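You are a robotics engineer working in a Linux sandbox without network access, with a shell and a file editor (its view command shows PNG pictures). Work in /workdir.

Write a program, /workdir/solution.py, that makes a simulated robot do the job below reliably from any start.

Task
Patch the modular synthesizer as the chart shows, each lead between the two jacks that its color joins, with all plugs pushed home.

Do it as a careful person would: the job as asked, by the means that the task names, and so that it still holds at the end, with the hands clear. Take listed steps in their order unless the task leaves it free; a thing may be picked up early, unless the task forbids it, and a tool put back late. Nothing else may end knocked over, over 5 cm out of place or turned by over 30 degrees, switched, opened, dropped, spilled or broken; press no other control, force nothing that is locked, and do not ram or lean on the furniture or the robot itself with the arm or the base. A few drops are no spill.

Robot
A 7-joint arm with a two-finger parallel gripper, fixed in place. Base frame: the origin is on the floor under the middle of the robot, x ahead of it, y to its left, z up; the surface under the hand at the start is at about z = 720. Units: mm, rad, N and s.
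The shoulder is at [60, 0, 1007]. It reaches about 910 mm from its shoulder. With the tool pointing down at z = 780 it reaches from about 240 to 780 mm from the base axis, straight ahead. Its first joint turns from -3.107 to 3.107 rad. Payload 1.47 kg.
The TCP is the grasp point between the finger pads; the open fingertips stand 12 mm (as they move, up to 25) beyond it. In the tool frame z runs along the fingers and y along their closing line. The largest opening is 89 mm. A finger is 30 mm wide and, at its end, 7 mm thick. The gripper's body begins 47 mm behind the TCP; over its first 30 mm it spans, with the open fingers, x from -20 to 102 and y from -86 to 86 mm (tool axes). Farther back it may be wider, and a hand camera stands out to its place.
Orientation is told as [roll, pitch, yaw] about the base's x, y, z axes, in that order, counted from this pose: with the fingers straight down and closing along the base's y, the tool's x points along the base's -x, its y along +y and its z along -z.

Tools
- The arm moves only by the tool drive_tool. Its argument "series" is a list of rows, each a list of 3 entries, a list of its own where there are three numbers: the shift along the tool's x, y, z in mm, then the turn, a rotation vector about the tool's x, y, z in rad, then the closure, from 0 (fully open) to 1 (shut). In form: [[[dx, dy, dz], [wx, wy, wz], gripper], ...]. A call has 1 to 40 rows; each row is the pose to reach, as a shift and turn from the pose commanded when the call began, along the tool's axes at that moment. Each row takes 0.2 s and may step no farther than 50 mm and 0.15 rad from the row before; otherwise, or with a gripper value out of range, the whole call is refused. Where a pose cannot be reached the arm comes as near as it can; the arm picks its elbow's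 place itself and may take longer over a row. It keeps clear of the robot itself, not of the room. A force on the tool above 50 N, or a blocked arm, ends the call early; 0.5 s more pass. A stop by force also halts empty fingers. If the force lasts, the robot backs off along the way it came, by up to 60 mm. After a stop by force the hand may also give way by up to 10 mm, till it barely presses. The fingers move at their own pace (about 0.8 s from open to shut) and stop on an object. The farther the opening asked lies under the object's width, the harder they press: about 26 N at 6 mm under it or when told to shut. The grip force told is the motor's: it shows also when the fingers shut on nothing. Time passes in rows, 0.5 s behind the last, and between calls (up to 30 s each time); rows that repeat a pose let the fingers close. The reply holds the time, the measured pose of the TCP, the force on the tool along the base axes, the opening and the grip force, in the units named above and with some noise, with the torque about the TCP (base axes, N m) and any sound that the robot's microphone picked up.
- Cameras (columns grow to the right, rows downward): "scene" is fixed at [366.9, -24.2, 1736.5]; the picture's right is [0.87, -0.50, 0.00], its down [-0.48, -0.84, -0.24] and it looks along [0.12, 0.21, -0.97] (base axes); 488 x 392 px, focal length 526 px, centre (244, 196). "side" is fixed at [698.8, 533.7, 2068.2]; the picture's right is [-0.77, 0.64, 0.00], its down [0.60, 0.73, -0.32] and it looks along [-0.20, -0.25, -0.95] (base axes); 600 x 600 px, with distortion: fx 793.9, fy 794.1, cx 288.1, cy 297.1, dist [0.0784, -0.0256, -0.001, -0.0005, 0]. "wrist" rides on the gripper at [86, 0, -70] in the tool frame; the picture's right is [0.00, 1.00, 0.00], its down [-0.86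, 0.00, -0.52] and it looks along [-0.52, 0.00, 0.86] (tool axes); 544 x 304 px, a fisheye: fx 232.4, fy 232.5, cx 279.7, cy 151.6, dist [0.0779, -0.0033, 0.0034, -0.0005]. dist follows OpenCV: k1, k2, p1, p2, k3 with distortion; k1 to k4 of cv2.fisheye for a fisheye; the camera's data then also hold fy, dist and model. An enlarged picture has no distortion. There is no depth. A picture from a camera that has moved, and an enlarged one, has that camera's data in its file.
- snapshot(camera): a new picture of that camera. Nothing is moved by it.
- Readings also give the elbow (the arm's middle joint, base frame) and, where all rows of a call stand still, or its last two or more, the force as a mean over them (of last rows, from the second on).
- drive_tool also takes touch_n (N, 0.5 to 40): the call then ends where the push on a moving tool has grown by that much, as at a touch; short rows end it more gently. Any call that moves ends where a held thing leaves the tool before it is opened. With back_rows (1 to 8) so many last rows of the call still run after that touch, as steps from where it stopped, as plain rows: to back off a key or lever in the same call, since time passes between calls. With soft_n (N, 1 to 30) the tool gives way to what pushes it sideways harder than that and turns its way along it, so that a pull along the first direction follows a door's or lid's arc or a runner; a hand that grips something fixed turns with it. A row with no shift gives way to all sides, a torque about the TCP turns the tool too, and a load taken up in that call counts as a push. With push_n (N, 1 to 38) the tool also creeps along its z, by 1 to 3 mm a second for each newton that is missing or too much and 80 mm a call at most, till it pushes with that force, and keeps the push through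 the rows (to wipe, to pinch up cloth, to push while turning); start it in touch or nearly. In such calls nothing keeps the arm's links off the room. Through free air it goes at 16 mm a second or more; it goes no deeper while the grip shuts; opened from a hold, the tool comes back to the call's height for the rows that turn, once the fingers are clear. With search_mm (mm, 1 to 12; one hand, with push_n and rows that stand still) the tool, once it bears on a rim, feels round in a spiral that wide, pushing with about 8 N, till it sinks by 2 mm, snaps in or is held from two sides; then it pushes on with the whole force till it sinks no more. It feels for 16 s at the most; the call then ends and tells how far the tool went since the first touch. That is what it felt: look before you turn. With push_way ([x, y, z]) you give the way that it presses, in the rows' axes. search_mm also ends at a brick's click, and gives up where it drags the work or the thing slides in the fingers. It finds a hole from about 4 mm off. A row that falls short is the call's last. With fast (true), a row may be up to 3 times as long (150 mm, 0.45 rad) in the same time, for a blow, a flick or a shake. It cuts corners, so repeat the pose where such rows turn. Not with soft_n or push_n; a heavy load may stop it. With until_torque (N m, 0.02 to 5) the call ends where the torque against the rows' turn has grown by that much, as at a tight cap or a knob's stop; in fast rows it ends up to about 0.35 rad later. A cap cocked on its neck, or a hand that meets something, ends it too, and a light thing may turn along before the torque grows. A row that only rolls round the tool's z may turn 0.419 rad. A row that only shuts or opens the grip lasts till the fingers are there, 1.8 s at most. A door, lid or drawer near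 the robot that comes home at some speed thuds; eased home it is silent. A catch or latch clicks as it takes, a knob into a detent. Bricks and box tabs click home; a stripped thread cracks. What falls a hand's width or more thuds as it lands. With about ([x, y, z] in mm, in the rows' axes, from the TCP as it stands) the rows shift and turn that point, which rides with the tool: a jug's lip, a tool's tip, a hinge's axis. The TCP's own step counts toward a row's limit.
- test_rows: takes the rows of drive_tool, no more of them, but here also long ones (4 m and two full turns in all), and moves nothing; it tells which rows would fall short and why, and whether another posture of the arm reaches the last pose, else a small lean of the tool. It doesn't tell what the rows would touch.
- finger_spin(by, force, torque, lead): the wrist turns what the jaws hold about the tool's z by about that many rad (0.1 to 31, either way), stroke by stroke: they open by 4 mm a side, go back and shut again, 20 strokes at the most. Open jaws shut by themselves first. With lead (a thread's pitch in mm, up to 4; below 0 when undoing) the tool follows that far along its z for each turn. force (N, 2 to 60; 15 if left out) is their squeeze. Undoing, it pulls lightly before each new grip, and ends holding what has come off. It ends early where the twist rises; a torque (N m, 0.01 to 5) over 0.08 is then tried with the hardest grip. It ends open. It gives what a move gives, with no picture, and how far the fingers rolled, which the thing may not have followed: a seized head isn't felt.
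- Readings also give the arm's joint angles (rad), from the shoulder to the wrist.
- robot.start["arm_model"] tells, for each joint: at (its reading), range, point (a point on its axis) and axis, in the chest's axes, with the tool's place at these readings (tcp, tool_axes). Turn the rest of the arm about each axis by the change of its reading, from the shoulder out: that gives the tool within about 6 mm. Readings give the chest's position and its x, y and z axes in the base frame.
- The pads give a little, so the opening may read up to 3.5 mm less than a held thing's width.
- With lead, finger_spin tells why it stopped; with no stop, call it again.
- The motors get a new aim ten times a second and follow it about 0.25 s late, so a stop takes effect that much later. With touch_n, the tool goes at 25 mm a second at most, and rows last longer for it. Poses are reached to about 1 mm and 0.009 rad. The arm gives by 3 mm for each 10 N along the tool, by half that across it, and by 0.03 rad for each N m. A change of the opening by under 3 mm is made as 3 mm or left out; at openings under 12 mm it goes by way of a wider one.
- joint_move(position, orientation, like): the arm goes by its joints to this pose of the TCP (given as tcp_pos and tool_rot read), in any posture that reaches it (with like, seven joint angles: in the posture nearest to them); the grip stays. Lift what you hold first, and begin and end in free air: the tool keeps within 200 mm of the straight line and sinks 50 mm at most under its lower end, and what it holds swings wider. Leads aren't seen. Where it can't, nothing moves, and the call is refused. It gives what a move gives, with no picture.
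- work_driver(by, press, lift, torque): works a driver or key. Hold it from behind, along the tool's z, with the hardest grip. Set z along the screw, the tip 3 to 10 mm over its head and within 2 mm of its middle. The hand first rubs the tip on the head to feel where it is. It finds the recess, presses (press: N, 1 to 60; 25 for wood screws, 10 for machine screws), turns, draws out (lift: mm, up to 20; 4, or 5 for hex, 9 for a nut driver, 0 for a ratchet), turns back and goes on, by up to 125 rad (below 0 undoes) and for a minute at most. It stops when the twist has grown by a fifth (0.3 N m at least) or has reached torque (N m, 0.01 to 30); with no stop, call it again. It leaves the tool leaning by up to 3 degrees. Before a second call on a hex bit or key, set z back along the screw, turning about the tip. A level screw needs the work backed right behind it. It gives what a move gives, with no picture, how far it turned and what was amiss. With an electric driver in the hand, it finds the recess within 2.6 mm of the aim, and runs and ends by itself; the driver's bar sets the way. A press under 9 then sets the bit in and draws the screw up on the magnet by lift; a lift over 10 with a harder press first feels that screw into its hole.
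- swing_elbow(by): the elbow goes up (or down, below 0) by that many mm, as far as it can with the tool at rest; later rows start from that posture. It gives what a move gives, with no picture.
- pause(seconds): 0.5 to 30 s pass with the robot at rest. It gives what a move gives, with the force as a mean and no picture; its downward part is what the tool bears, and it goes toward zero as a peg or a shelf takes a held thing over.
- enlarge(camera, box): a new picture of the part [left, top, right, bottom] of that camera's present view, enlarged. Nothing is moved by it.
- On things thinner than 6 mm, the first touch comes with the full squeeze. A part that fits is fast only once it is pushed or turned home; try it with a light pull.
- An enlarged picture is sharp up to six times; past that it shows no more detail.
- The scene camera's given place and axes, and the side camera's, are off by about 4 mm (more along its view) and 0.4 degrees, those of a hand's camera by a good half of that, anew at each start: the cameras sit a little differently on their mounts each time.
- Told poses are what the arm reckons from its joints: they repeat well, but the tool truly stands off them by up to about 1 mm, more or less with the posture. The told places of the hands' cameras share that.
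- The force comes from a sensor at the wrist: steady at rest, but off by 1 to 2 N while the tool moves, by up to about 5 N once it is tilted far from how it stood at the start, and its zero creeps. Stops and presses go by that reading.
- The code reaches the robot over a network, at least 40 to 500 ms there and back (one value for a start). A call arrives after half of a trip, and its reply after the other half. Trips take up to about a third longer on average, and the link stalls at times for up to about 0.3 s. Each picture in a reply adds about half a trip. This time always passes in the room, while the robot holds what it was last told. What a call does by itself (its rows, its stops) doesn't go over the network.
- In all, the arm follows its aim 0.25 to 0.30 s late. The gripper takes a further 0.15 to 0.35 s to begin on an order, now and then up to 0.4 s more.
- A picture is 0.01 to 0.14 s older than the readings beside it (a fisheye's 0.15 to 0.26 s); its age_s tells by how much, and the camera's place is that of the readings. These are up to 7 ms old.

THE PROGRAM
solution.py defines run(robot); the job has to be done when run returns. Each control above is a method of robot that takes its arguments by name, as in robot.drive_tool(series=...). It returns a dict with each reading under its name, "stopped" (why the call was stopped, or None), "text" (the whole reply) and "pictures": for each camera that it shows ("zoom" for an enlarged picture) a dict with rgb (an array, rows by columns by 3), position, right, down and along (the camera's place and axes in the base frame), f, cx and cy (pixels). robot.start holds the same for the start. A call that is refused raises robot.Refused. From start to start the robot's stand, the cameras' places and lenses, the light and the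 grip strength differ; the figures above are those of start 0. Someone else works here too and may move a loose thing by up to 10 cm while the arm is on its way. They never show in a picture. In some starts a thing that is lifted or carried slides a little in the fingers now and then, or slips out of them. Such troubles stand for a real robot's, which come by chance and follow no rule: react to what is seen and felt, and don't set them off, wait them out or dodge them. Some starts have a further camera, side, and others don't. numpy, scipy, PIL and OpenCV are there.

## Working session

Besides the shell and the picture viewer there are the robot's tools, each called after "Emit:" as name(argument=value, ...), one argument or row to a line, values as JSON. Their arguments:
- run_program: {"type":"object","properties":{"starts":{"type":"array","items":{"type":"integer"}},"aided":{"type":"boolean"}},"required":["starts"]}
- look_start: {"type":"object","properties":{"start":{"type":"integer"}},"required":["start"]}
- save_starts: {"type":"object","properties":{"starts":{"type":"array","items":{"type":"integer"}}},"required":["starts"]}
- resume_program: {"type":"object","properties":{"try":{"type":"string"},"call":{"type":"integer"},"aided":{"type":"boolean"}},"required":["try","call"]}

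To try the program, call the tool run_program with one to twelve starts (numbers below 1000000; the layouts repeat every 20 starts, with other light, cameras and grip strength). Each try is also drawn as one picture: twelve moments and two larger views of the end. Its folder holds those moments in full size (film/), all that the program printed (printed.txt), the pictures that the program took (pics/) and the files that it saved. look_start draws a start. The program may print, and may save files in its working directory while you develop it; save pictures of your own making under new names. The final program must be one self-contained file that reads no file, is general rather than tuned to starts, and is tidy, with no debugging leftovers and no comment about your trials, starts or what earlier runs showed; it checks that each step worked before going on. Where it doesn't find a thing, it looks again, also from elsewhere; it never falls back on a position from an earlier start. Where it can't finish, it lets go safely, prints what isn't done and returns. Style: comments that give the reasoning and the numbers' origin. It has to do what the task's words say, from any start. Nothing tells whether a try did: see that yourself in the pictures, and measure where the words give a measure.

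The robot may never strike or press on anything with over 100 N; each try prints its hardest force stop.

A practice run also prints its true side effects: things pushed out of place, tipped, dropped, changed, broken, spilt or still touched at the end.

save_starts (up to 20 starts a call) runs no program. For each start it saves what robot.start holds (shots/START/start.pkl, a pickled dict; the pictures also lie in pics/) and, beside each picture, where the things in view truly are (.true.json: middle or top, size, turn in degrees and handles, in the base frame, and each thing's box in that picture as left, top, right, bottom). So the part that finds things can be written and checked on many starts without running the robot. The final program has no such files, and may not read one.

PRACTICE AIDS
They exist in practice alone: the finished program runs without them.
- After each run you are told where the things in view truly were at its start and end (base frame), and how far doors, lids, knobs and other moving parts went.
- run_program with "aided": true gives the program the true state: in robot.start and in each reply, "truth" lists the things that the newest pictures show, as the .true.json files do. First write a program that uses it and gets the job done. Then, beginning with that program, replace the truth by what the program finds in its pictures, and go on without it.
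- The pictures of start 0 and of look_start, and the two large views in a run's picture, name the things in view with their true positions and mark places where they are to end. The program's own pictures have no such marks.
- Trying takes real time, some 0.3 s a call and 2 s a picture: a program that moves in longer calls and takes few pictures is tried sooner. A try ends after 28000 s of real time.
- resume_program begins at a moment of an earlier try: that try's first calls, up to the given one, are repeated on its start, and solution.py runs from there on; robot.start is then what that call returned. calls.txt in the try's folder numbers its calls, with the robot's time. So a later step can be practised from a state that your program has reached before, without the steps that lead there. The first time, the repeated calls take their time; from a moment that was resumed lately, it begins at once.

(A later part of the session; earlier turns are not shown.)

```bash
cd /workdir && cat src/e_plan.py src/f_job.py src/dev.py e1.py dl.py
```

```text
# ---------------------------------------------------------------- grasps and room

# A lying plug has to end upright, but the arm cannot reach it with a flat hand. So it is taken
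# from above near its pin, and its boot is lowered on the case's edge: that swings it pin-down
# between the pads.
PICK_OPENING = 25.0                  # over 5 mm of play on each side of a barrel
PICK_AHEAD = 13.0                    # the fingers' middle, ahead of the barrel's
FINGER_END = np.array([0.0, 0.0, FINGERTIP])
SWING_LEAN = -20 * DEG               # keeps the swung pin 10 mm over the mat
SWUNG = Plug(np.array([-2.8, 0.0, 7.6]), np.array([np.sin(23 * DEG), 0.0, np.cos(23 * DEG)]))
CRUISE = 135.0                       # TCP over the panel; upright cords arch to about 90


def slab(xs, half_width, z):
    """Points across the hand at one place along the tool's z."""
    return [(x, y, z) for x in np.linspace(*xs, 4) for y in np.linspace(-half_width, half_width, 2 + int(half_width / 9))]


def finger_outline(z):
    """How far a finger or its link stands outside the pad's face, as the hand's camera shows it."""
    return np.interp(z, [-45, -37, -25, -15, 7, 10], [44, 29, 17, 17, 12, 7])


# Fingers and links, the camera and the wrist, in tool axes, with the jaws at PICK_OPENING.
HAND_POINTS = np.vstack(
    [slab((-15, 15) if z > -15 else (-20, 20), PICK_OPENING / 2 + finger_outline(z), z) for z in np.arange(25, -80, -6)]
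    + [slab((20, 102), 30, z) for z in (-58, -80, -100)]
    + [slab((-46, 46), 46, z) for z in np.arange(-80, -261, -20)])


def grasp_of(plug):
    """The grasp from above, with the camera on the pin's side and the fingertips on the ground."""
    return Pose.putting(FINGER_END, plug.along(PICK_AHEAD) - BARREL_RADIUS * UP, bearing(plug.axis), 0.0)


def swing_pose(case, end, y):
    """The fingertips 8 mm over an end of the case, and 2.5 mm outside it."""
    return Pose.putting(FINGER_END + [-FINGER_HALF_WIDTH - 2.5, 0.0, 8.0], case.to_base([end * 157.0, y, -1.0]),
                        bearing(end * case.axes[:, 0]), SWING_LEAN)


def winding(pose):
    """About how far the last joint is turned from the middle of its range."""
    return wrap(pose.yaw - wrist_bearing(pose))


def gap_to_plugs(case, pose, jacks, height):
    """The least distance from the hand to what stands this high in these jacks."""
    points = case.to_local(pose.p + HAND_POINTS @ pose.axes.T)
    points[:, 2] = np.maximum(points[:, 2] - height, 0)
    return min([np.linalg.norm(points - JACKS[key], axis=1).min() - BARREL_RADIUS for key in jacks], default=np.inf)


def gap_to_furniture(case, pose):
    """The least distance from the hand to the case, to its row of knobs or to the chart."""
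    x, y, z = case.to_local(pose.p + HAND_POINTS @ pose.axes.T).T
    before_chart = (216 - y) * np.cos(30 * DEG) + (z - 68) * np.sin(30 * DEG)
    outside = ([np.abs(x) - CASE_HALF[0], np.abs(y) - CASE_HALF[1], z],
               [np.abs(x) - 125, np.abs(y - 38) - 9, z - 10],
               [np.abs(x) - 220, before_chart, z - 205])
    return np.linalg.norm(np.maximum(outside, 0), axis=1).min()


# ---------------------------------------------------------------- the job

class Job:
    def __init__(self, robot):
        self.robot = robot
        self.hand = Hand(robot)
        self.case = self.patch = None
        self.loose = {colour: [] for colour in COLOURS}      # where lying plugs were last seen
        self.filled = {}                                     # jack: colour of the plug in it

    @property
    def resting_z(self):
        """The height of the axis of a plug that lies on the mat."""
        return self.case.origin[2] - MAT_DEPTH + BARREL_RADIUS

    # ---- getting about

    def route(self, pose):
        """Stops that lead to a pose over everything that stands on the bench."""
        here, cruise = self.hand.pose, self.case.origin[2] + CRUISE
        return [here.at_height(max(here.p[2], cruise)), pose.at_height(max(pose.p[2], cruise)), pose]

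    def tidy_posture(self):
        """Brings the elbow back over the shoulder; long series of turns let it wander."""
        place = self.case.to_base([0.0, -120.0, 220.0])
        yaw = bearing(place - SHOULDER)
        orientation = Rotation.from_matrix(Pose(place, yaw, 0.0).axes @ TOOL_AT_ZERO).as_euler('xyz')
        self.hand.move(self.route(self.hand.pose)[0])
        try:
            self.hand.note(self.robot.joint_move(position=place.tolist(), orientation=orientation.tolist(),
                                                 like=[yaw, 0.0, 0.0, 1.8, 0.0, 1.5, 0.0]))
        except self.robot.Refused:
            self.hand.move(*self.route(Pose(place, yaw, 0.0)))

    def look(self, point, radius, distance, swing=0.0, lean=-15 * DEG):
        """An enlarged picture of a point's surroundings, or None where the arm cannot get it."""
        for extra in (0.0, -20 * DEG, 20 * DEG):
            pose = viewing_pose(point, distance, bearing(point - SHOULDER) + swing, lean + extra)
            if gap_to_furniture(self.case, pose) > 25 and self.hand.can_reach(*self.route(pose)):
                self.hand.move(*self.route(pose))
                return self.hand.zoom(point, radius)
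        return None

    # ---- the survey

    def survey(self):
        self.case = find_case([View(p) for p in self.robot.start['pictures'].values()], TABLE_Z + PANEL_HEIGHT)
        if self.case is None:
            raise Trouble('the synthesizer was not found')
        self.hand.grip(PICK_OPENING)
        self.tidy_posture()
        sightings = []
        for swing, lean in ((-135, 25), (-70, 0), (0, -20), (70, 0), (135, 25)):
            view = self.look(self.case.to_base([0.0, -12.0, 0.0]), 135, 240, swing * DEG, lean * DEG)
            seen = sight_jacks(view, self.case, 16) if view else {}
            if len(seen) >= 4:
                sightings.append((view, seen))
                self.case, self.hand.mount, misfit = calibrate(sightings, self.case)
        if len(sightings) < 3 or misfit > 1.0:
            raise Trouble('the jacks could not be measured')
        print('case', self.case, self.hand.mount, misfit)
        for swing, lean in ((0, -50), (25, -35), (-25, -35)):
            view = self.look(chart_sheet(self.case).centre, 240, 400, swing * DEG, lean * DEG)
            self.patch = view and read_chart(view, self.case)
            if self.patch:
                break
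        else:
            raise Trouble('the chart could not be read')
        for x, y in ((-270.0, -80.0), (270.0, -80.0), (0.0, -140.0)):
            self.look_over(self.case.to_base([x, y, BARREL_RADIUS - MAT_DEPTH]))

    def look_over(self, point, swing=0.0):
        """Renews the list of lying plugs round a point."""
        view = self.look(point, 165, 340, swing)
        if view is None:
            return
        sheet = level_sheet(point, self.case.yaw, (240, 240), 1.0)
        for colour in COLOURS:
            found = [plug for plug in find_plugs(view, colour, sheet) if not self.is_in_jack(view, plug)]
            unseen = [plug for plug in self.loose[colour] if not view.sees_round(plug.middle, 32)
                      and all(np.linalg.norm(plug.middle - other.middle) > 12 for other in found)]
            self.loose[colour] = (found + unseen)[:2 - list(self.filled.values()).count(colour)]
        print('loose', *[f"{c[0]}({','.join(str(int(v)) for v in self.case.to_local(p.middle))};{round(wrap(bearing(p.axis) - self.case.yaw) / DEG)})" for c, l in self.loose.items() for p in l])

    def is_in_jack(self, view, plug):
        sight = unit(plug.middle - view.position)
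        return any(np.linalg.norm(np.cross(self.case.jack(key) + BARREL_LENGTH / 2 * UP - view.position, sight)) < 12
                   for key in self.filled)

    # ---- taking a plug

    def close_look(self, colour, plug):
        """The plug as it is seen now, from just over it."""
        view = self.hand.zoom(plug.middle, 55)
        found = find_plugs(view, colour, level_sheet(plug.middle, bearing(plug.axis), (60, 45), 0.5))
        found = [other for other in found if np.linalg.norm(other.middle - plug.middle) < 20 and other.axis @ plug.axis > 0.9]
        if not found:
            raise Trouble(f'the {colour} plug is no longer where it lay')
        seen = min(found, key=lambda other: np.linalg.norm(other.middle - plug.middle))
        print('close', np.round(self.case.to_local(seen.middle), 1), round(wrap(bearing(seen.axis) - self.case.yaw) / DEG, 1), round(seen.axis[2] / DEG, 1))
        if abs(seen.middle[2] - self.resting_z) < 6:         # as near as its size in a picture tells
            sight = seen.middle - view.position
            seen = Plug(seen.middle + sight * (self.resting_z - seen.middle[2]) / sight[2], level(bearing(seen.axis)))
        return seen

    def pick_up(self, colour, plug):
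        """Looks again from over the plug, feels for the ground beside it and shuts."""
        self.hand.move(*self.route(grasp_of(plug).moved(55 * UP - 20 * plug.axis)))
        grasp = grasp_of(self.close_look(colour, plug))
        if gap_to_furniture(self.case, grasp) < 2.5:
            raise Trouble(f'the {colour} plug lies too near the case')
        self.hand.move(grasp.moved(25 * UP), grasp.moved(7 * UP), step=15)
        self.hand.settle(grasp.moved(7 * UP), 1.0)
        self.hand.shift(-12 * UP, step=1.0, rest=0, touch_n=2.5)
        print('ground', round(self.hand.p[2] - grasp.p[2], 1))
        self.hand.shift(1.0 * UP)
        self.hand.grip(0)
        if abs(self.hand.width - 2 * BARREL_RADIUS) > 1.5:
            raise Trouble(f'the jaws shut to {self.hand.width} mm, which is not a barrel')
        self.dev('picked', colour)

    def swing_down(self, colour):
        """Swings the held plug pin-down on the nearer end of the case."""
        here = self.hand.pose
        start = min((swing_pose(self.case, end, -55.0) for end in (-1, 1)),
                    key=lambda pose: np.linalg.norm(pose.p - here.p) + 60 * abs(winding(pose) - winding(here)))
        over = start.moved(25 * UP)
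        stops = [here.at_height(max(over.p[2], here.p[2] + 30)), over]
        if min(gap_to_plugs(self.case, pose, self.filled, 70) for pose in self.hand.path(stops, 20, 0.3)) < 5:
            stops = self.route(over)
        self.hand.move(*stops, start, step=25)
        self.hand.settle(start, 0.7)
        # The boot pushes the arm out by 5 mm, so the way down slants in, and is then made good.
        x, _, z = start.axes.T
        self.hand.shift(16 * z, step=2.5, rest=0)
        self.hand.shift(24 * z - 4 * x, step=2.0)
        for _ in range(3):
            miss = start.p + 40 * z - self.hand.p
            print('miss', np.round(miss @ start.axes, 1), np.round(self.hand.force @ start.axes, 1))
            if abs(miss @ x) < 0.8:
                break
            self.hand.shift(np.clip(miss @ x, -3, 3) * x + np.clip(miss @ z, -2, 2) * z, step=1.5)
        self.hand.shift(10 * x, step=5, rest=0)
        self.hand.shift(-45 * z, step=15)
        self.dev('swung', colour)

    # ---- putting it in

    def insertion_yaw(self, held, key):
        """From which side to lean in: clear of the upright plugs, and without twisting the cord much."""
        jack, lean = self.case.jack(key), np.arctan2(held.axis[0], held.axis[2])

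        def deep(yaw):
            return Pose.putting(held.tip, jack - 14 * UP, yaw, lean)

        def cost(yaw):
            gaps = [gap_to_plugs(self.case, deep(yaw), self.filled, height) for height in (44, 80)]
            return (abs(winding(deep(yaw)) - winding(self.hand.pose)) * 10 + 100 * (gaps[0] < 4) - min(gaps[1], 15)
                    + 40 * max(abs(winding(deep(yaw))) - 140 * DEG, 0))

        for yaw in sorted(self.case.yaw + np.arange(0, 360, 15) * DEG, key=cost):
            upright = Pose.putting(FINGER_END, jack + BARREL_LENGTH * UP, yaw, 0.0)
            if self.hand.can_reach(*self.route(deep(yaw).moved(100 * UP)), deep(yaw), upright):
                return yaw
        raise Trouble(f'jack {key} is out of reach')

    def insert(self, colour, key):
        held = self.true_held or SWUNG
        jack, lean = self.case.jack(key), np.arctan2(held.axis[0], held.axis[2])
        yaw = self.insertion_yaw(held, key)
        print('yaw', round(wrap(yaw - self.case.yaw) / DEG))

        def over(height):
            return Pose.putting(held.tip, jack + height * UP, yaw, lean)

        self.hand.move(*self.route(over(110)), over(25), step=30)
        self.dev('hover', colour)
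        held = self.true_held or SWUNG
        lean = np.arctan2(held.axis[0], held.axis[2])
        view = self.hand.zoom(jack + 35 * UP, 75)
        near, seen = case_in_view(view, self.case, 8)
        print('nut', key in seen, len(seen), np.round(near.origin - self.case.origin, 2))
        jack = near.jack(key)
        self.hand.move(over(5), step=10)
        self.hand.settle(over(5), 0.7)
        down = (-UP @ self.hand.axes).tolist()

        def depth(label):
            tip = self.hand.p + self.hand.axes @ held.tip - jack
            print(label, np.round(tip @ turn(yaw * UP), 1), round(self.hand.pose.lean / DEG, 1))
            return -tip[2]

        self.hand.shift(-19 * UP, step=1.0, rest=0, touch_n=3)
        if depth('touch') < 8:
            self.dev('touch', colour)
            self.hand.shift(np.zeros(3), rest=5, push_n=6, soft_n=1, push_way=down)
            if depth('soft') < 6:
                self.hand.shift(np.zeros(3), rest=2, push_n=8, search_mm=7, push_way=down)
                pass
                if depth('search') < 6:
                    raise Trouble('no entry')
        shoulder = jack + (PIN_LENGTH + BARREL_LENGTH - depth('in')) * UP
        self.dev('in', colour)
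        self.hand.grip(PICK_OPENING)
        self.filled[key] = colour
        self.push_home(key, shoulder, yaw)

    def push_home(self, key, shoulder, yaw):
        """Shuts on the boot and presses on the barrel's shoulder: the pads' friction gives only 20 N."""
        for rise in (3, 8, 13):
            self.hand.move(Pose.putting(FINGER_END, shoulder + rise * UP, yaw, 0.0), step=10)
            self.hand.grip(0)
            if self.hand.width < 11:
                break
            self.hand.grip(PICK_OPENING)
        self.dev('boot', self.filled[key])
        home = False
        for force in (24, 38):
            # Giving way sideways matters: a side load binds the pin.
            self.hand.shift(np.zeros(3), rest=15, push_n=force, soft_n=1)
            left = self.hand.p[2] - FINGERTIP - BARREL_LENGTH - self.case.origin[2]
            home = 'snap' in str(self.hand.reading.get('heard', ''))
            print('push', force, round(left, 1), self.hand.width, self.hand.reading.get('heard'))
            if home:
                break
        self.hand.shift(np.zeros(3), rest=8, push_n=2, soft_n=1)
        self.hand.grip(PICK_OPENING)
        self.hand.shift(70 * UP)
        self.dev('home' if home else 'NOT HOME', self.filled[key])

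    # ---- the whole

    def find(self, colour):
        """The lying plugs of a colour, freshly seen."""
        wanted = 2 - list(self.filled.values()).count(colour)
        if self.loose[colour]:
            self.look_over(np.mean([plug.middle for plug in self.loose[colour]], 0))
        for x, y in ((0.0, -140.0), (-270.0, -80.0), (270.0, -80.0)):
            if len(self.loose[colour]) >= wanted:
                break
            self.look_over(self.case.to_base([x, y, BARREL_RADIUS - MAT_DEPTH]))
        if not self.loose[colour]:
            raise Trouble(f'no loose {colour} plug is in sight')
        return self.loose[colour]

    def plug_one(self, colour):
        plugs = self.find(colour)
        # The plug that lies farther out goes first, to the jack nearer the other: that drags the least.
        plugs = sorted(plugs, key=lambda p: (gap_to_furniture(self.case, grasp_of(p)) < 15,
                                             np.linalg.norm(p.middle - self.case.origin)))
        other, plug = plugs[0], plugs[-1]
        key = min((k for k in self.patch[colour] if k not in self.filled),
                  key=lambda k: np.linalg.norm(self.case.jack(k) - other.middle))
        print('=====', colour, key)
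        self.pick_up(colour, plug)
        self.loose[colour] = [p for p in self.loose[colour] if p is not plug]
        self.swing_down(colour)
        self.insert(colour, key)
import pickle, time, traceback, builtins, sys
_out=None
def print(*a,**k):
    global _out
    if _out is None: _out=open('out.txt','w')
    builtins.print(*a,file=_out); _out.flush()
np.set_printoptions(precision=2,suppress=True,linewidth=200)
class Spy:
    """dev only: logs calls"""
    def __init__(s, robot):
        s._r=robot; s.start=robot.start; s.Refused=robot.Refused; s.n=0; s.log=[]; s.lastp=None; s.job=None; s.label=None
    def __getattr__(s,name):
        f=getattr(s._r,name)
        def g(**k):
            s.n+=1
            try: r=f(**k)
            except s.Refused as e:
                print(f'   #{s.n} {name} REFUSED {e}'); raise
            s.last=r
            if name in('snapshot','enlarge'):
                s.log.append((s.n,name,k,r['pictures'],dict(s.lastp or {},truth=r.get('truth'),label=s.label or sys._getframe(2).f_code.co_name))); s.label=None
                print(f'   #{s.n} {name} pic{len(s.log)-1} {sys._getframe(2).f_code.co_name}')
            elif name=='test_rows':
                print(f"   #{s.n} test {str(r.get('would fall short'))[:150]}")
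            else:
                s.lastp={a:b for a,b in r.items() if a not in('pictures','text')}
                p=np.array(r['tcp_pos'])
                if s.job is not None and s.job.case is not None: p=s.job.case.to_local(p)
                print(f"   #{s.n} {sys._getframe(1).f_code.co_name} n={len(k.get('series',[]))} {({a:b for a,b in k.items() if a not in ('series','position','orientation','like')} or '')} t={r['t']} p={np.round(p,1)} F={np.round(r.get('mean force',r['wrist_force']),1)} w={r['grip_width']} q={np.round(r['joint angles'],1)} {r.get('heard','')} {(r['stopped'] or '')[:70]}")
            return r
        return g
def run(robot):
    spy=Spy(robot)
    try: body(spy)
    except Exception:
        print(traceback.format_exc()); builtins.print(traceback.format_exc()[-300:])
    finally:
        pickle.dump(spy.log,open('log.pkl','wb'))
        if spy.job is not None and spy.job.case is not None: pickle.dump((tuple(spy.job.case),spy.job.hand.mount),open('cal.pkl','wb'))

def _dev(job,label,colour):
    hand=job.hand; robot=job.robot
    robot.label=label+' '+colour; job.true_held=None
    hand.zoom(hand.p+hand.axes@[3,0,14],47)
    for t in robot.last.get('truth',[]):
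        if colour in t['name'] and 'plug' in t['name']:
            m=(np.array(t['centre'])-hand.p)@hand.axes
            if label in('home','NOT HOME'):
                if np.hypot(*m[:2])<30: print('T',label,t['centre'][2],'tilt',t['tilt'])
            elif np.linalg.norm(m)<40:
                lean=hand.pose.lean/DEG
                ang=min((lean+t['tilt'],lean-t['tilt']),key=lambda a:abs(a-job.guess)) if label!='picked' else 90
                if label=='swung': ang=lean+t['tilt']
                job.guess=ang
                print(f"T {label} ({m[0]:.1f},{m[2]:.1f}) {ang:.0f}")
                ax=np.array([np.sin(ang*DEG),0,np.cos(ang*DEG)])
                job.true_held=Plug(m*[1,0,1]-10*ax,ax)
Job.dev=_dev; Job.guess=23
def body(robot):
    job=Job(robot); robot.job=job
    job.survey()
    for colour in ['white','blue','green','yellow','red']:
        for _ in range(2):
            job.plug_one(colour)
            job.tidy_posture()
            robot.label='overview'
            job.look(job.case.to_base([0,-20,0]),240,360)
import glob,pickle,sys
for f in sorted(glob.glob('/workdir/src/[a-z]_*.py')): exec(compile(open(f).read(),f,'exec'))
from mk import mont
def pics(run):
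    log=pickle.load(open(rdir(run)+'/log.pkl','rb'))
    return [dict(list(l[3].values())[0],n=l[0],reading=l[4]) for l in log]
def show(ims,nc,sc=1,names=None,out='/workdir/v/a.png'):
    ims=[np.clip(i,0,255).astype(np.uint8) for i in ims]
    ims=[(np.dstack([i]*3) if i.ndim==2 else i[...,::-1]).copy() for i in ims]
    ims=[cv2.resize(i,None,fx=sc,fy=sc,interpolation=cv2.INTER_AREA if sc<1 else cv2.INTER_CUBIC) for i in ims]
    cv2.imwrite(out,mont(ims,nc,[str(n) for n in (names or range(len(ims)))]))
np.set_printoptions(precision=2,suppress=True,linewidth=200)

def load(run):
    d=rdir(run)
    c,m=pickle.load(open(d+'/cal.pkl','rb'))
    P=pics(run)
    return Case(*c),[View(p,m,p['reading']['grip_width']) for p in P]
def tool(v):
    r=v.picture['reading']; return np.array(r['tcp_pos']),Rotation.from_euler('xyz',r['tool_rot']).as_matrix()@TOOL_AT_ZERO

def rdir(run): return sorted(glob.glob(f'/workdir/runs/{run}*'),key=len)[0]
```

```bash
cd /workdir && cat src/c_case.py src/d_see.py; cat o.sh o2.sh; ./o2.sh 024 | cut -c1-330
```

```text
# ---------------------------------------------------------------- finding the case

def ring_response(view, sheet):
    """How much each cell looks like the middle of a jack: a white ring on a dark ground."""
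    reach = int(10.5 / sheet.cell)
    radius = sheet.cell * np.hypot(*np.mgrid[-reach:reach + 1, -reach:reach + 1])
    ring = np.clip(0.5 + np.minimum(radius - HOLE_RADIUS, NUT_RADIUS - radius) / sheet.cell, 0, 1)
    grey = view.sample(sheet.points).mean(2)
    ring = ring.astype(np.float32)
    fit = cv2.matchTemplate(grey, ring, cv2.TM_CCOEFF_NORMED)
    contrast = cv2.matchTemplate(grey, ring, cv2.TM_CCOEFF) / (ring.var() * ring.size)
    # A nut is over 100 grey levels brighter than the panel; faint rings are grain or carpet.
    response = np.pad(fit * np.clip(contrast / 40, 0, 1), reach)
    return response * view.sees(sheet.points)


def find_case(views, panel_z):
    """The case's rough place from distant views: where most rings fit the pattern of the jacks."""
    sheet = level_sheet(np.array([350.0, 0.0, panel_z]), 0.0, (600, 900), 1.5)
    pattern = np.array(list(JACKS.values()))
    best, best_score = None, 3.0     # six rings that fit half-way, at least
    for view in views:
        response = ring_response(view, sheet)
        nearby = cv2.dilate(response, sheet.disc(7))
        rows, cols = np.nonzero((response == cv2.dilate(response, sheet.disc(20))) & (response > 0.35))
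        strongest = np.argsort(-response[rows, cols])[:50]
        rings = sheet.points[rows[strongest], cols[strongest]]
        for a, b in itertools.permutations(rings, 2):
            apart = np.linalg.norm(b - a) / 58.0
            # The panel faces the robot, so its back is the far side.
            if round(apart) not in (2, 3, 4) or abs(apart - round(apart)) > 0.08 or np.cross(b - a, a)[2] < 0:
                continue
            axes = turn(bearing(b - a) * UP)
            origins = (a + b) / 2 - (pattern + [29.0 * round(apart), 0, 0]) @ axes.T
            cells = np.round(sheet.cells(origins[:, None] + pattern @ axes.T)).astype(int)
            cells = np.clip(cells, 0, 2 * sheet.middle)
            scores = nearby[cells[..., 1], cells[..., 0]].sum(1)
            if scores.max() > best_score:
                best, best_score = Case(origins[scores.argmax()], bearing(b - a)), scores.max()
    return best


def find_nut(view, near, slack):
    """The middle of the bare, whole nut within slack of a point on the panel, or None."""
    sheet = level_sheet(near, 0.0, (slack + 11, slack + 11), 0.2)
    if not view.sees_round(near, 9):
        return None
    grey = cv2.GaussianBlur(view.sample(sheet.points).mean(2), (0, 0), 1.0)
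    dark, bright = np.percentile(grey, [30, 97])
    for share in (0.5, 0.35, 0.65):  # a shadow may lie over the nut or over the print beside it
        mask = (grey > dark + share * (bright - dark)).astype(np.uint8)
        for outline in cv2.findContours(mask, cv2.RETR_LIST, cv2.CHAIN_APPROX_NONE)[0]:
            moments = cv2.moments(outline)
            if moments['m00'] < 100:
                continue
            middle = np.array([moments['m10'], moments['m01']]) / moments['m00']
            radii = np.linalg.norm(outline[:, 0] - middle, axis=1) * sheet.cell
            place = sheet.place(middle)
            if (NUT_RADIUS - 1.3 < radii.min() and radii.max() < NUT_RADIUS + 1.6
                    and np.linalg.norm(place - near) < slack and not mask[int(middle[1]), int(middle[0])]):
                return place
    return None


def sight_jacks(view, case, slack):
    """{jack: pixel} for the free jacks that a view shows."""
    places = {key: find_nut(view, case.jack(key), slack) for key in JACKS}
    return {key: view.pixels(place) for key, place in places.items() if place is not None}


def case_in_view(view, case, slack):
    """The case shifted to fit the nuts in one view, and those nuts.

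    The arm is off by up to a millimetre, differently in each posture; this takes that out.
    """
    seen = sight_jacks(view, case, slack)

    def errors(shift):
        return np.r_[np.ravel([np.cross(view.rays(pixel), case.jack(key) + shift - view.position)
                               for key, pixel in seen.items()]), shift * [0.02, 0.02, 0.1]]

    return case._replace(origin=case.origin + least_squares(errors, np.zeros(3), loss='soft_l1', f_scale=0.2).x), seen


def calibrate(sightings, case):
    """The case's pose and the hand camera's mounting error that explain all sightings at once."""
    def errors(v):
        guess, out = Case(v[:3], v[3]), []
        for view, seen in sightings:
            view = view.remounted(v[4:])
            for key, pixel in seen.items():
                scale = np.linalg.norm(guess.jack(key) - view.position) / view.focal
                out.extend((view.pixels(guess.jack(key)) - pixel) * scale)
        # In mm on the panel; the mount is known to about 2.5 mm and 0.25 degrees.
        return np.r_[out, 0.3 * v[4:7] / 2.5, 0.3 * v[7:] / (0.25 * DEG)]

    fit = least_squares(errors, np.r_[case.origin, case.yaw, np.zeros(6)], loss='soft_l1', f_scale=0.5,
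                        x_scale=[1, 1, 1, 0.01, 1, 1, 1, 0.01, 0.01, 0.01])
    return Case(fit.x[:3], fit.x[3]), fit.x[4:], np.sqrt(np.mean(fit.fun[:-6] ** 2))


# ---------------------------------------------------------------- colours and the chart

HUES = {'red': 4.0, 'yellow': 47.0, 'green': 131.0, 'blue': 219.0}      # degrees
COLOURS = (*HUES, 'white')


def colour_mask(rgb, colour, white_from):
    """Where a picture has a lead's colour. White is what is pale and brighter than white_from."""
    hue, saturation, value = np.moveaxis(cv2.cvtColor(rgb, cv2.COLOR_RGB2HSV), -1, 0)
    if colour == 'white':
        mask = (saturation < 0.22) & (value > white_from)
    else:                            # the leads' saturation is over 0.45, the bench's under 0.25
        mask = (np.abs((hue - HUES[colour] + 180) % 360 - 180) < 22) & (saturation > 0.33) & (value > 20)
    return mask.astype(np.uint8)


def chart_sheet(case):
    """The plane in which the chart stands: behind the case, leaning back by 30 degrees."""
    return Sheet(case.to_base([0.0, 216.0, 68.0]), case.axes[:, 0],
                 case.axes @ [0.0, np.sin(30 * DEG), np.cos(30 * DEG)], (330, 190), 1.5)


def read_chart(view, case):
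    """{colour: its two jacks}, or None. The chart draws each jack as a disc of its lead's colour."""
    sheet = chart_sheet(case)
    rgb, seen = view.sample(sheet.points), view.sees(sheet.points)
    if not seen.any():
        return None
    paper = np.percentile(rgb.mean(2)[seen], 95)

    def share(mask, inner, outer):
        """How much of the ring between two radii round each cell the mask covers."""
        reach = int(outer / sheet.cell)
        radius = sheet.cell * np.hypot(*np.mgrid[-reach:reach + 1, -reach:reach + 1])
        ring = ((radius >= inner) & (radius <= outer)).astype(np.float32)
        return cv2.filter2D(mask.astype(np.float32), -1, ring / ring.sum())

    # The discs are 22 mm wide, on dark grey; the legend's squares and the room are not.
    dark_grey = seen & (rgb.max(2) < 0.7 * paper) & (np.ptp(rgb, axis=2) < 0.2 * rgb.max(2))
    on_drawing = share(dark_grey, 14, 19) > 0.55
    discs = []
    for colour in COLOURS:
        cover = share(colour_mask(rgb, colour, 0.8 * paper) & seen, 0, 9.5) * on_drawing
        for _ in range(2):
            row, col = np.unravel_index(cover.argmax(), cover.shape)
            if cover[row, col] < 0.5:                    # a drawn cord alone covers a third
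                return None
            discs.append((row * sheet.cell, col * sheet.cell, colour))
            cv2.circle(cover, (int(col), int(row)), int(25 / sheet.cell), 0, -1)
    discs.sort()
    rows = [sorted(half, key=lambda disc: disc[1]) for half in (discs[:5], discs[5:])]
    across = np.array([[disc[1] for disc in row] for row in rows])
    pitch = np.diff(across).mean()
    if np.abs(np.diff(across) - pitch).max() > 0.3 * pitch or np.abs(across[0] - across[1]).max() > 0.4 * pitch:
        return None
    return {colour: [(col, row) for col, row in JACKS if rows[row][col][2] == colour] for colour in COLOURS}


# ---------------------------------------------------------------- plugs that lie about

class Plug(namedtuple('Plug', 'middle axis')):
    """The middle of a plug's barrel and the direction of its pin."""

    def along(self, distance):
        return self.middle + np.multiply.outer(distance, self.axis)

    @property
    def tip(self):
        return self.along(BARREL_LENGTH / 2 + PIN_LENGTH)


def silhouette(plug, eye):
    """Points on the outline of the barrel as seen from eye, and the outward direction at each."""
    ahead = (eye - plug.middle) @ plug.axis
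    abeam = eye - plug.along(ahead)
    near, across = unit(abeam), unit(np.cross(plug.axis, abeam))
    graze = np.arccos(BARREL_RADIUS / np.linalg.norm(abeam))
    points, normals = [], []
    for side in (-1, 1):
        radial = np.cos(graze) * near + side * np.sin(graze) * across
        for station in np.linspace(-13, 14, 10):
            points.append(plug.along(station) + BARREL_RADIUS * radial)
            normals.append(radial)
    for end, rounding in ((1, 0.1), (-1, 1.2)):          # the rim at the boot is rounded
        # Of an end that faces the eye the far rim shows, but not behind the pin or the boot.
        facing = end * ahead > BARREL_LENGTH / 2
        for angle in np.array([40, 47, 54, 61, 68] if facing else [5, 18, 31, 44, 57]) * DEG:
            for side in (-1, 1):
                radial = (-1 if facing else 1) * np.cos(angle) * near + side * np.sin(angle) * across
                point = plug.along(end * (BARREL_LENGTH / 2 - rounding)) + (BARREL_RADIUS - rounding) * radial
                normal = unit(np.cross(point - eye, np.cross(plug.axis, radial)))
                normal *= np.sign(normal @ (radial + end * plug.axis))
                points.append(point + rounding * normal)
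                normals.append(normal)
    return np.array(points), np.array(normals)


def likeness(rgb, colour):
    """A measure that falls from a barrel to whatever is behind it, and mixes as light does."""
    if colour == 'white':
        return rgb.mean(-1)
    return rgb @ np.cos((HUES[colour] - np.array([0, 120, 240])) * DEG)


def fit_plug(view, colour, plug, expected, hidden=None):
    """Fits a barrel to the edges round a guess. Gives the plug and the share of edges that agree.

    One picture tells little about range and slope, so expected(plug) lists what is known
    besides: (derivative by shift and turn, error, standard deviation). hidden(points)
    tells which points of the outline cannot be seen.
    """
    for reach in (3.0, 2.0, 1.2, 0.8):
        points, normals = silhouette(plug, view.position)
        if hidden:
            shown = ~hidden(points)
            points, normals = points[shown], normals[shown]
        offsets = np.arange(-reach - 0.4, reach + 0.45, 0.1)
        tangents = unit(np.cross(normals, points - view.position))
        lines = points[:, None] + offsets[:, None] * normals[:, None]
        profiles = np.mean([likeness(view.sample(lines + slide * tangents[:, None]), colour)
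                            for slide in (-0.4, 0.0, 0.4)], 0)
        fall = np.maximum(-np.gradient(gaussian_filter1d(profiles, 1.5, axis=1), axis=1), 0)[:, 2:-2] + 1e-6
        peak = fall.max(1, keepdims=True)
        near_peak = np.abs(np.arange(fall.shape[1]) - fall.argmax(1)[:, None]) < 5
        weights = np.maximum(fall - 0.6 * peak, 0) * near_peak
        edges = weights @ offsets[2:-2] / weights.sum(1)
        clear = peak[:, 0] > 0.15 * np.median(peak)
        slopes = np.hstack([normals, np.cross(points - plug.middle, normals)])
        known = [*expected(plug), (np.r_[0, 0, 0, plug.axis], 0.0, 0.01)]
        step = np.zeros(6)
        for tolerance in reach * np.array([1.0, 0.5, 0.25, 0.25]):
            weight = clear / np.sqrt(1 + ((edges - slopes @ step) / tolerance) ** 2) / 0.2
            step = np.linalg.lstsq(np.vstack([slopes * weight[:, None], [d / sd for d, _, sd in known]]),
                                   np.r_[edges * weight, [-error / sd for _, error, sd in known]], rcond=None)[0]
        plug = Plug(plug.middle + step[:3], turn(step[3:]) @ plug.axis)
    return plug, np.mean(clear & (np.abs(edges - slopes @ step) < 0.35))


def lying_at(z):
    """What to expect of a plug on a level surface; it may lie on a cord or lean on an edge."""
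    return lambda plug: [(np.r_[UP, 0, 0, 0], plug.middle[2] - z, 4.0),
                         (np.r_[0, 0, 0, np.cross(plug.axis, UP)], plug.axis[2], 0.1)]


def pin_evidence(view, plug, colour):
    """Above zero where the pin is at the end that plug says: the other has a black boot and a cord."""
    across = unit(np.cross(plug.axis, view.position - plug.middle))
    near = np.cross(across, plug.axis)

    def patch(end, first, last, radius, half_width):
        """The side that faces the camera, from first to last beyond an end of the barrel."""
        centres = plug.along(end * (BARREL_LENGTH / 2 + np.linspace(first, last, 8))) + radius * near
        return view.sample(centres[:, None] + np.outer(np.linspace(-half_width, half_width, 13), across))

    barrel = likeness(patch(1, -24, -8, 6.5, 3), colour).mean()
    shine, cord = [], []
    for end in (1, -1):
        shine.append(np.sort(patch(end, 3, 8.5, 3.2, 2.2).mean((1, 2)))[:4].mean())
        # A cord has the barrel's colour over 3 mm of its width; a pin's glint is narrower.
        cord.append(np.clip(np.sort(likeness(patch(end, 12, 17, 2, 3), colour))[:, -6].mean() / barrel, 0, 1))
    return np.log((shine[0] + 5) / (shine[1] + 5)) + 1.5 * (cord[1] - cord[0])


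def find_plugs(view, colour, sheet):
    """The plugs of a colour that lie at about a level sheet's height."""
    rgb, seen = view.sample(sheet.points), view.sees(sheet.points)
    if not seen.any():
        return []
    ground = np.median(rgb.max(2)[seen])
    whole = cv2.erode(seen.astype(np.uint8), sheet.disc(3), borderValue=0)
    plugs = []
    for white_from in ground * np.array([1.35, 1.6, 1.15, 2.1] if colour == 'white' else [0]):
        # Opening drops the cords (4 mm) and leaves the barrels (14 mm).
        mask = cv2.morphologyEx(colour_mask(rgb, colour, white_from) * seen, cv2.MORPH_OPEN, sheet.disc(5.5))
        mask &= cv2.dilate(cv2.morphologyEx(mask, cv2.MORPH_OPEN, sheet.disc(9.5)), sheet.disc(3))
        for contour in cv2.findContours(mask, cv2.RETR_EXTERNAL, cv2.CHAIN_APPROX_NONE)[0]:
            middle, size, angle = cv2.minAreaRect(contour)
            width, length = np.sort(size) * sheet.cell
            if not (10.5 < width < 23 and 19 < length < 50 and 1.3 < length / width < 3.3
                    and cv2.contourArea(contour) > 0.75 * size[0] * size[1]
                    and whole[contour[:, 0, 1], contour[:, 0, 0]].all()):
                continue
            angle = angle * DEG + (90 * DEG if size[0] < size[1] else 0)
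            plug = Plug(sheet.place(middle), np.cos(angle) * sheet.ex + np.sin(angle) * sheet.ey)
            evidence = pin_evidence(view, plug, colour)
            plug, agreed = fit_plug(view, colour, plug._replace(axis=np.copysign(1, evidence) * plug.axis),
                                    lying_at(sheet.centre[2]))
            if (agreed > 0.6 and pin_evidence(view, plug, colour) > 0.4
                    and all(np.linalg.norm(other.middle - plug.middle) > 10 for other in plugs)):
                plugs.append(plug)
    return plugs


#!/bin/bash
# o.sh run: the digest of a run (no call lines, except stops by force)
d=$(ls -d /workdir/runs/$1 2>/dev/null || ls -d /workdir/runs/$1* | head -1)
grep -v -e '^   #' -e '^  File' -e '^    ' $d/out.txt | cut -c1-${2:-200}
grep -e 'limit' -e 'left the' -e REFUSED -e blocked $d/out.txt | grep '^   #' | cut -c1-220
#!/bin/bash
# o2.sh run [starts]: one line per plug
r=$1; shift
for d in $(ls -d /workdir/runs/${r}_start*); do
 s=${d##*start}; if [ -n "$1" ] && [[ ! " $* " =~ " $s " ]]; then continue; fi
 echo "--- $s"; /workdir/o.sh ${r}_start$s 170 | grep -v -e ^loose -e ^case | tr '\n' '|' | sed 's/=====/\n==/g; s/  */ /g; s/\[ /[/g; s/ \]/]/g'; echo; done
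--- 0

== white (3, 0)|close [-94. -113.1 -42.5] 179.9 0.5|ground -1.1|T picked (-2.4,19.0) 90|miss [-0.3 -4. 8.7] [8. 0.6 -14.4]|T swung (-0.5,13.3) 32|yaw -180|T hover (-0.2,13.1) 33|nut True 3 [0.29 0.66 0.31]|touch [0.3 0.9 -11.8] 33.0|in [0.3 0.9 -11.8] 33.0|T in (0.3,13.5) 32|push 24 3.2 6.8 snap|T home 786.0 tilt 1|
== white (4, 1)|close [-90.6 -165.4 -43.] -160.8 -1.9|ground -1.0|T picked (-2.4,19.1) 90|miss [-0.7 -4.2 8.5] [7.6 0.4 -15.1]|T swung (0.3,14.4) 34|yaw 135|T hover (0.2,13.5) 33|nut True 3 [0.21 0.66 0.37]|touch [-0.9 0.3 -11.2] 33.1|in [-0.9 0.3 -11.2] 33.1|T in (-0.2,14.1) 31|push 24 2.8 6.8 snap|T home 786.0 tilt 1|
== blue (4, 0)|close [257. -107.4 -43.5] -89.9 -1.4|ground -0.7|T picked (-2.1,19.0) 90|miss [-1.5 4.3 9.5] [6.4 -0.9 -12.2]|miss [-0.2 4.1 5.7] [7.1 -1.3 -10.1]|T swung (0.3,13.4) 30|yaw -30|T hover (0.7,13.1) 30|nut True 1 [0.36 1.1 0.05]|touch [1.1 -0.2 -6.4] 29.9|T touch (0.5,14.1) 30|soft [1.3 -0.4 -15.7] 30.0|in [1.3 -0.4 
== blue (2, 0)|close [203. -107.1 -43.9] -67.2 -2.6|ground -1.1|T picked (-2.6,19.1) 90|miss [-1.3 4.4 9.2] [6.9 -0.9 -12.5]|miss [-1. 4.3 7.] [8.3 -0.9 -12.2]|miss [0.4 4. 3.2] [7.5 -2.8 -9.]|T swung (1.0,14.0) 26|yaw 105|T hover (0.9,13.5) 25|nut True 3 [0.47 0.34 0.54]|touch [-1.1 0.6 -12.2] 25.1|in [-1.1 0.6 -12.2] 25.1|T in
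== green (1, 0)|close [-257.1 -108.4 -43.6] -90.1 -1.1|ground -0.8|T picked (-2.5,18.9) 90|miss [-0.9 -4.1 9.1] [6.1 -0.5 -14.2]|miss [0.2 -4. 6.1] [7.1 2. -11.3]|T swung (0.5,13.6) 30|yaw -165|T hover (0.8,13.0) 31|nut True 3 [0.13 0.47 0.39]|touch [-0.1 0.4 -12.3] 31.1|in [-0.1 0.4 -12.3] 31.1|T in (1.3,13.0) 30|push 24 2.2 7.
== green (3, 1)|close [-195.1 -109.7 -44.] -106.2 -2.3|ground -1.2|T picked (-2.2,19.0) 90|miss [-1.3 -4.8 7.9] [6. 2.1 -12.8]|miss [-0. -4.4 3.7] [5.7 2.9 -9.2]|T swung (1.3,13.4) 28|yaw 120|T hover (0.8,13.1) 27|nut False 2 [0.28 0.79 0.59]|touch [0.2 0. -2.6] 27.3|T touch (1.6,13.9) 29|soft [-1.1 0.7 -8.3] 27.8|in [-1.1 0.7 -
== yellow (2, 1)|close [352. -107.1 -43.5] -89.9 -1.2|ground -1.2|T picked (-2.3,18.9) 90|miss [-0.9 5.2 9.] [7.2 -0.3 -12.5]|miss [0.1 5.3 5.6] [6.8 -1.6 -9.2]|T swung (1.4,13.3) 30|yaw 105|T hover (0.7,13.3) 30|nut True 3 [0.46 0.78 0.48]|touch [0.2 0.4 -12.7] 30.3|in [0.2 0.4 -12.7] 30.3|T in (0.8,13.1) 30|push 24 1.4 7.6 sna
== yellow (0, 0)|close [263.5 -116.5 -42.7] -23.4 -6.2|ground -1.1|T picked (-2.2,18.9) 90|miss [-2.1 4.2 8.8] [6.6 -1.7 -12.]|miss [-0.7 4.2 5.6] [7.2 -1.9 -9.2]|T swung (0.5,13.6) 30|yaw 105|T hover (0.4,13.8) 30|nut True 2 [0.63 0.73 0.63]|touch [-0.6 0.5 -12.3] 30.1|in [-0.6 0.5 -12.3] 30.1|T in (0.7,13.1) 30|push 24 1.2 7.6
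== red (0, 1)|close [-352.3 -108.7 -42.8] -90.3 -0.9|ground -1.1|T picked (-2.5,18.9) 90|miss [0.7 -2.4 4.7] [3.9 1.7 -7.7]|T swung (0.5,14.1) 32|yaw 165|T hover (-0.3,13.5) 32|nut False 0 [0. 0. 0.]|touch [0.4 -0.3 -0.6] 32.0|T touch (-0.1,14.0) 32|soft [0.5 -0.3 -0.6] 32.1|search [8. 2.3 -1.4] 32.3|Traceback (most recent call 
--- 1

== white (3, 0)|close [-94.5 -112.7 -42.7] 179.8 0.1|ground -0.2|T picked (-2.8,19.1) 90|miss [-1.4 -4.1 8.1] [7.4 1.8 -12.]|miss [-0.2 -3.6 3.8] [7.7 2.4 -8.]|T swung (-0.3,13.7) 26|yaw -180|T hover (-0.0,13.6) 26|nut True 2 [0.08 0.21 -0.03]|touch [-0.4 -0.5 -2.1] 25.9|T touch (0.2,13.7) 26|soft [-0.5 0.9 -12.1] 26.0|in [-0.5 
== white (4, 1)|close [-91.6 -166.2 -43.5] -160.8 -1.2|ground -0.2|T picked (-3.2,19.3) 90|miss [-2.1 -4.8 8.6] [7. 1.3 -11.8]|miss [-1.6 -4.7 7.1] [8.1 1.6 -12.4]|miss [0.2 -4.4 3.4] [8.3 3.4 -8.5]|T swung (-0.5,13.4) 23|yaw 120|T hover (-0.3,13.5) 23|nut True 2 [0.44 -0.58 0.03]|touch [-0.3 0.5 -11.4] 22.7|in [-0.3 0.5 -11.4] 
== blue (4, 0)|close [256.9 -109.4 -43.6] -89.9 -1.3|ground -0.1|T picked (-2.3,19.0) 90|miss [-1.6 4.9 9.8] [7.6 -0.6 -15.7]|miss [-0.1 4.7 5.2] [8.1 -3.5 -10.8]|T swung (1.0,13.8) 27|yaw -30|T hover (0.6,12.6) 27|nut True 1 [-0.5 0.37 0.02]|touch [0.1 -0.3 -1.3] 27.1|T touch (0.8,13.6) 27|soft [1.3 0.2 -10.6] 26.9|in [1.3 0.2 
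== blue (2, 0)|close [201. -109.9 -44.1] -68.5 -2.5|ground -0.4|T picked (-1.9,19.1) 90|miss [-0.7 5.5 10.2] [7.4 1. -15.5]|T swung (-0.3,13.8) 36|yaw 105|T hover (-0.0,14.1) 36|nut True 3 [0.84 -0.02 0.41]|touch [0.4 0.2 -2.2] 35.9|T touch (0.1,13.4) 36|soft [-0.8 0.6 -7.5] 36.1|in [-0.8 0.6 -7.5] 36.1|T in (0.2,14.2) 36|push 2
== green (1, 0)|close [-258.4 -107.6 -43.4] -90.0 -1.0|ground -0.3|T picked (-1.6,19.1) 90|miss [-1.7 -4.4 9.1] [6.6 0.6 -13.2]|miss [-0.7 -4.5 6.4] [7. 1. -11.1]|T swung (0.9,13.8) 29|yaw -165|T hover (1.1,13.8) 29|nut True 3 [0.67 0.67 -0.19]|touch [0.3 -0.3 -1.9] 28.8|T touch (0.7,14.2) 29|soft [-0.2 1.1 -6.4] 28.8|in [-0.2 1
== green (3, 1)|close [-200.3 -107.4 -44.1] -108.8 -2.1|ground 0.0|T picked (-2.0,19.3) 90|miss [-1.3 -4.3 8.6] [6.6 2.1 -11.6]|miss [0.5 -4.2 4.8] [6.5 2.6 -8.1]|T swung (0.8,14.4) 28|yaw 120|T hover (0.1,13.6) 28|nut True 1 [1.89 -0.37 -0.]|touch [-0.2 -0.2 -1.8] 28.8|T touch (0.2,14.0) 28|soft [-1. 0.3 -6.3] 28.8|in [-1. 0.3 
--- 2

== white (3, 0)|close [-94.2 -113.4 -42.6] 179.9 -0.1|ground 0.3|T picked (-2.7,19.2) 90|miss [-2.2 -4.7 10.5] [7. 1.1 -13.]|miss [-0.8 -4.3 6.4] [7.7 2.8 -10.1]|miss [-0.3 -3.1 1.] [8.1 1.4 -6.2]|T swung (-0.8,13.5) 23|yaw -180|T hover (-0.1,13.9) 23|nut True 2 [0.23 0.17 0.28]|touch [0.2 -0.4 -2.3] 23.1|T touch (0.1,13.9) 23|s
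== white (4, 1)|close [-92.9 -160. -43.2] -162.3 -1.2|ground -0.1|T picked (-3.8,19.4) 90|miss [-2. -3.8 11.2] [7. 1.8 -13.3]|miss [-0.9 -3.4 6.5] [7.4 2.4 -10.]|miss [0.2 -2.9 3.4] [7. 2.2 -7.8]|T swung (-0.4,13.5) 23|yaw -180|T hover (0.0,14.1) 23|nut False 0 [0. 0. 0.]|touch [0.1 0.1 -6.4] 22.9|T touch (-0.3,13.9) 23|soft [0.
== blue (4, 0)|close [257.7 -107.9 -44.3] -89.8 -1.7|ground 0.1|T picked (-2.5,19.3) 90|miss [-2.1 4.7 10.9] [7. -0.4 -14.1]|miss [-2.3 4.5 9.6] [8.9 -0.5 -14.8]|miss [-1.5 4.5 8.3] [10.4 -1.1 -15.1]|T swung (0.1,13.8) 26|yaw -30|T hover (0.9,14.0) 27|nut True 1 [-2.22 -2.65 -0.08]|touch [0.7 0.7 -2.2] 26.6|T touch (0.1,14.2) 27
== blue (2, 0)|close [204.1 -90.3 -43.9] -62.7 -2.3|ground 0.1|T picked (-2.4,19.3) 90|miss [-0.2 4.8 11.1] [9. 1.7 -16.8]|T swung (1.1,13.5) 33|yaw -30|T hover (0.4,14.0) 37|nut True 4 [-0.5 -1.3 -0.34]|touch [0.6 -0.6 -4.2] 36.7|T touch (0.4,14.7) 37|soft [0.6 -0.8 -11.] 36.8|in [0.6 -0.8 -11.] 36.8|T in (0.5,14.9) 37|push 24 
== green (1, 0)|close [-257.2 -109.2 -44.1] -90.0 -1.6|ground 0.1|T picked (-2.8,19.4) 90|miss [-2.1 -4.5 9.8] [6.4 2. -12.6]|miss [-0.8 -3.8 6.] [7.1 2.5 -9.9]|miss [0.3 -3.2 2.2] [6.8 2.7 -7.5]|T swung (0.5,13.6) 24|yaw -165|T hover (0.4,13.8) 24|nut True 2 [-0.15 -1.1 -0.19]|touch [-0.3 -0.3 -1.9] 23.8|T touch (-0.2,14.1) 24|
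== green (3, 1)|close [-197.1 -80.3 -44.1] -104.8 -2.0|ground 0.0|T picked (-2.0,19.3) 90|miss [-2.1 -4. 10.2] [6.2 1.4 -13.2]|miss [-0.9 -3.6 6.7] [6.7 2.1 -10.4]|miss [0. -2.8 2.8] [6.8 2.1 -8.4]|T swung (0.9,13.2) 26|yaw -180|T hover (0.7,13.3) 26|nut True 2 [-1.46 -1.65 0.55]|touch [-0.5 0.9 -2.7] 26.0|T touch (1.6,13.9) 26|
== yellow (2, 1)|close [352.6 -107.8 -43.7] -90.0 -1.3|ground 0.2|T picked (-2.4,19.3) 90|miss [-0.7 5.9 12.2] [8.4 0.8 -16.2]|T swung (-0.5,14.4) 35|yaw -180|Traceback (most recent call last):|<run_path>.Trouble: the arm fell short of its aim|| #73 shift n=16 {'push_n': 38, 'soft_n': 1} t=111.9 p=[58.6 -27.9 25.5] F=[-2.7 -2.6 
```

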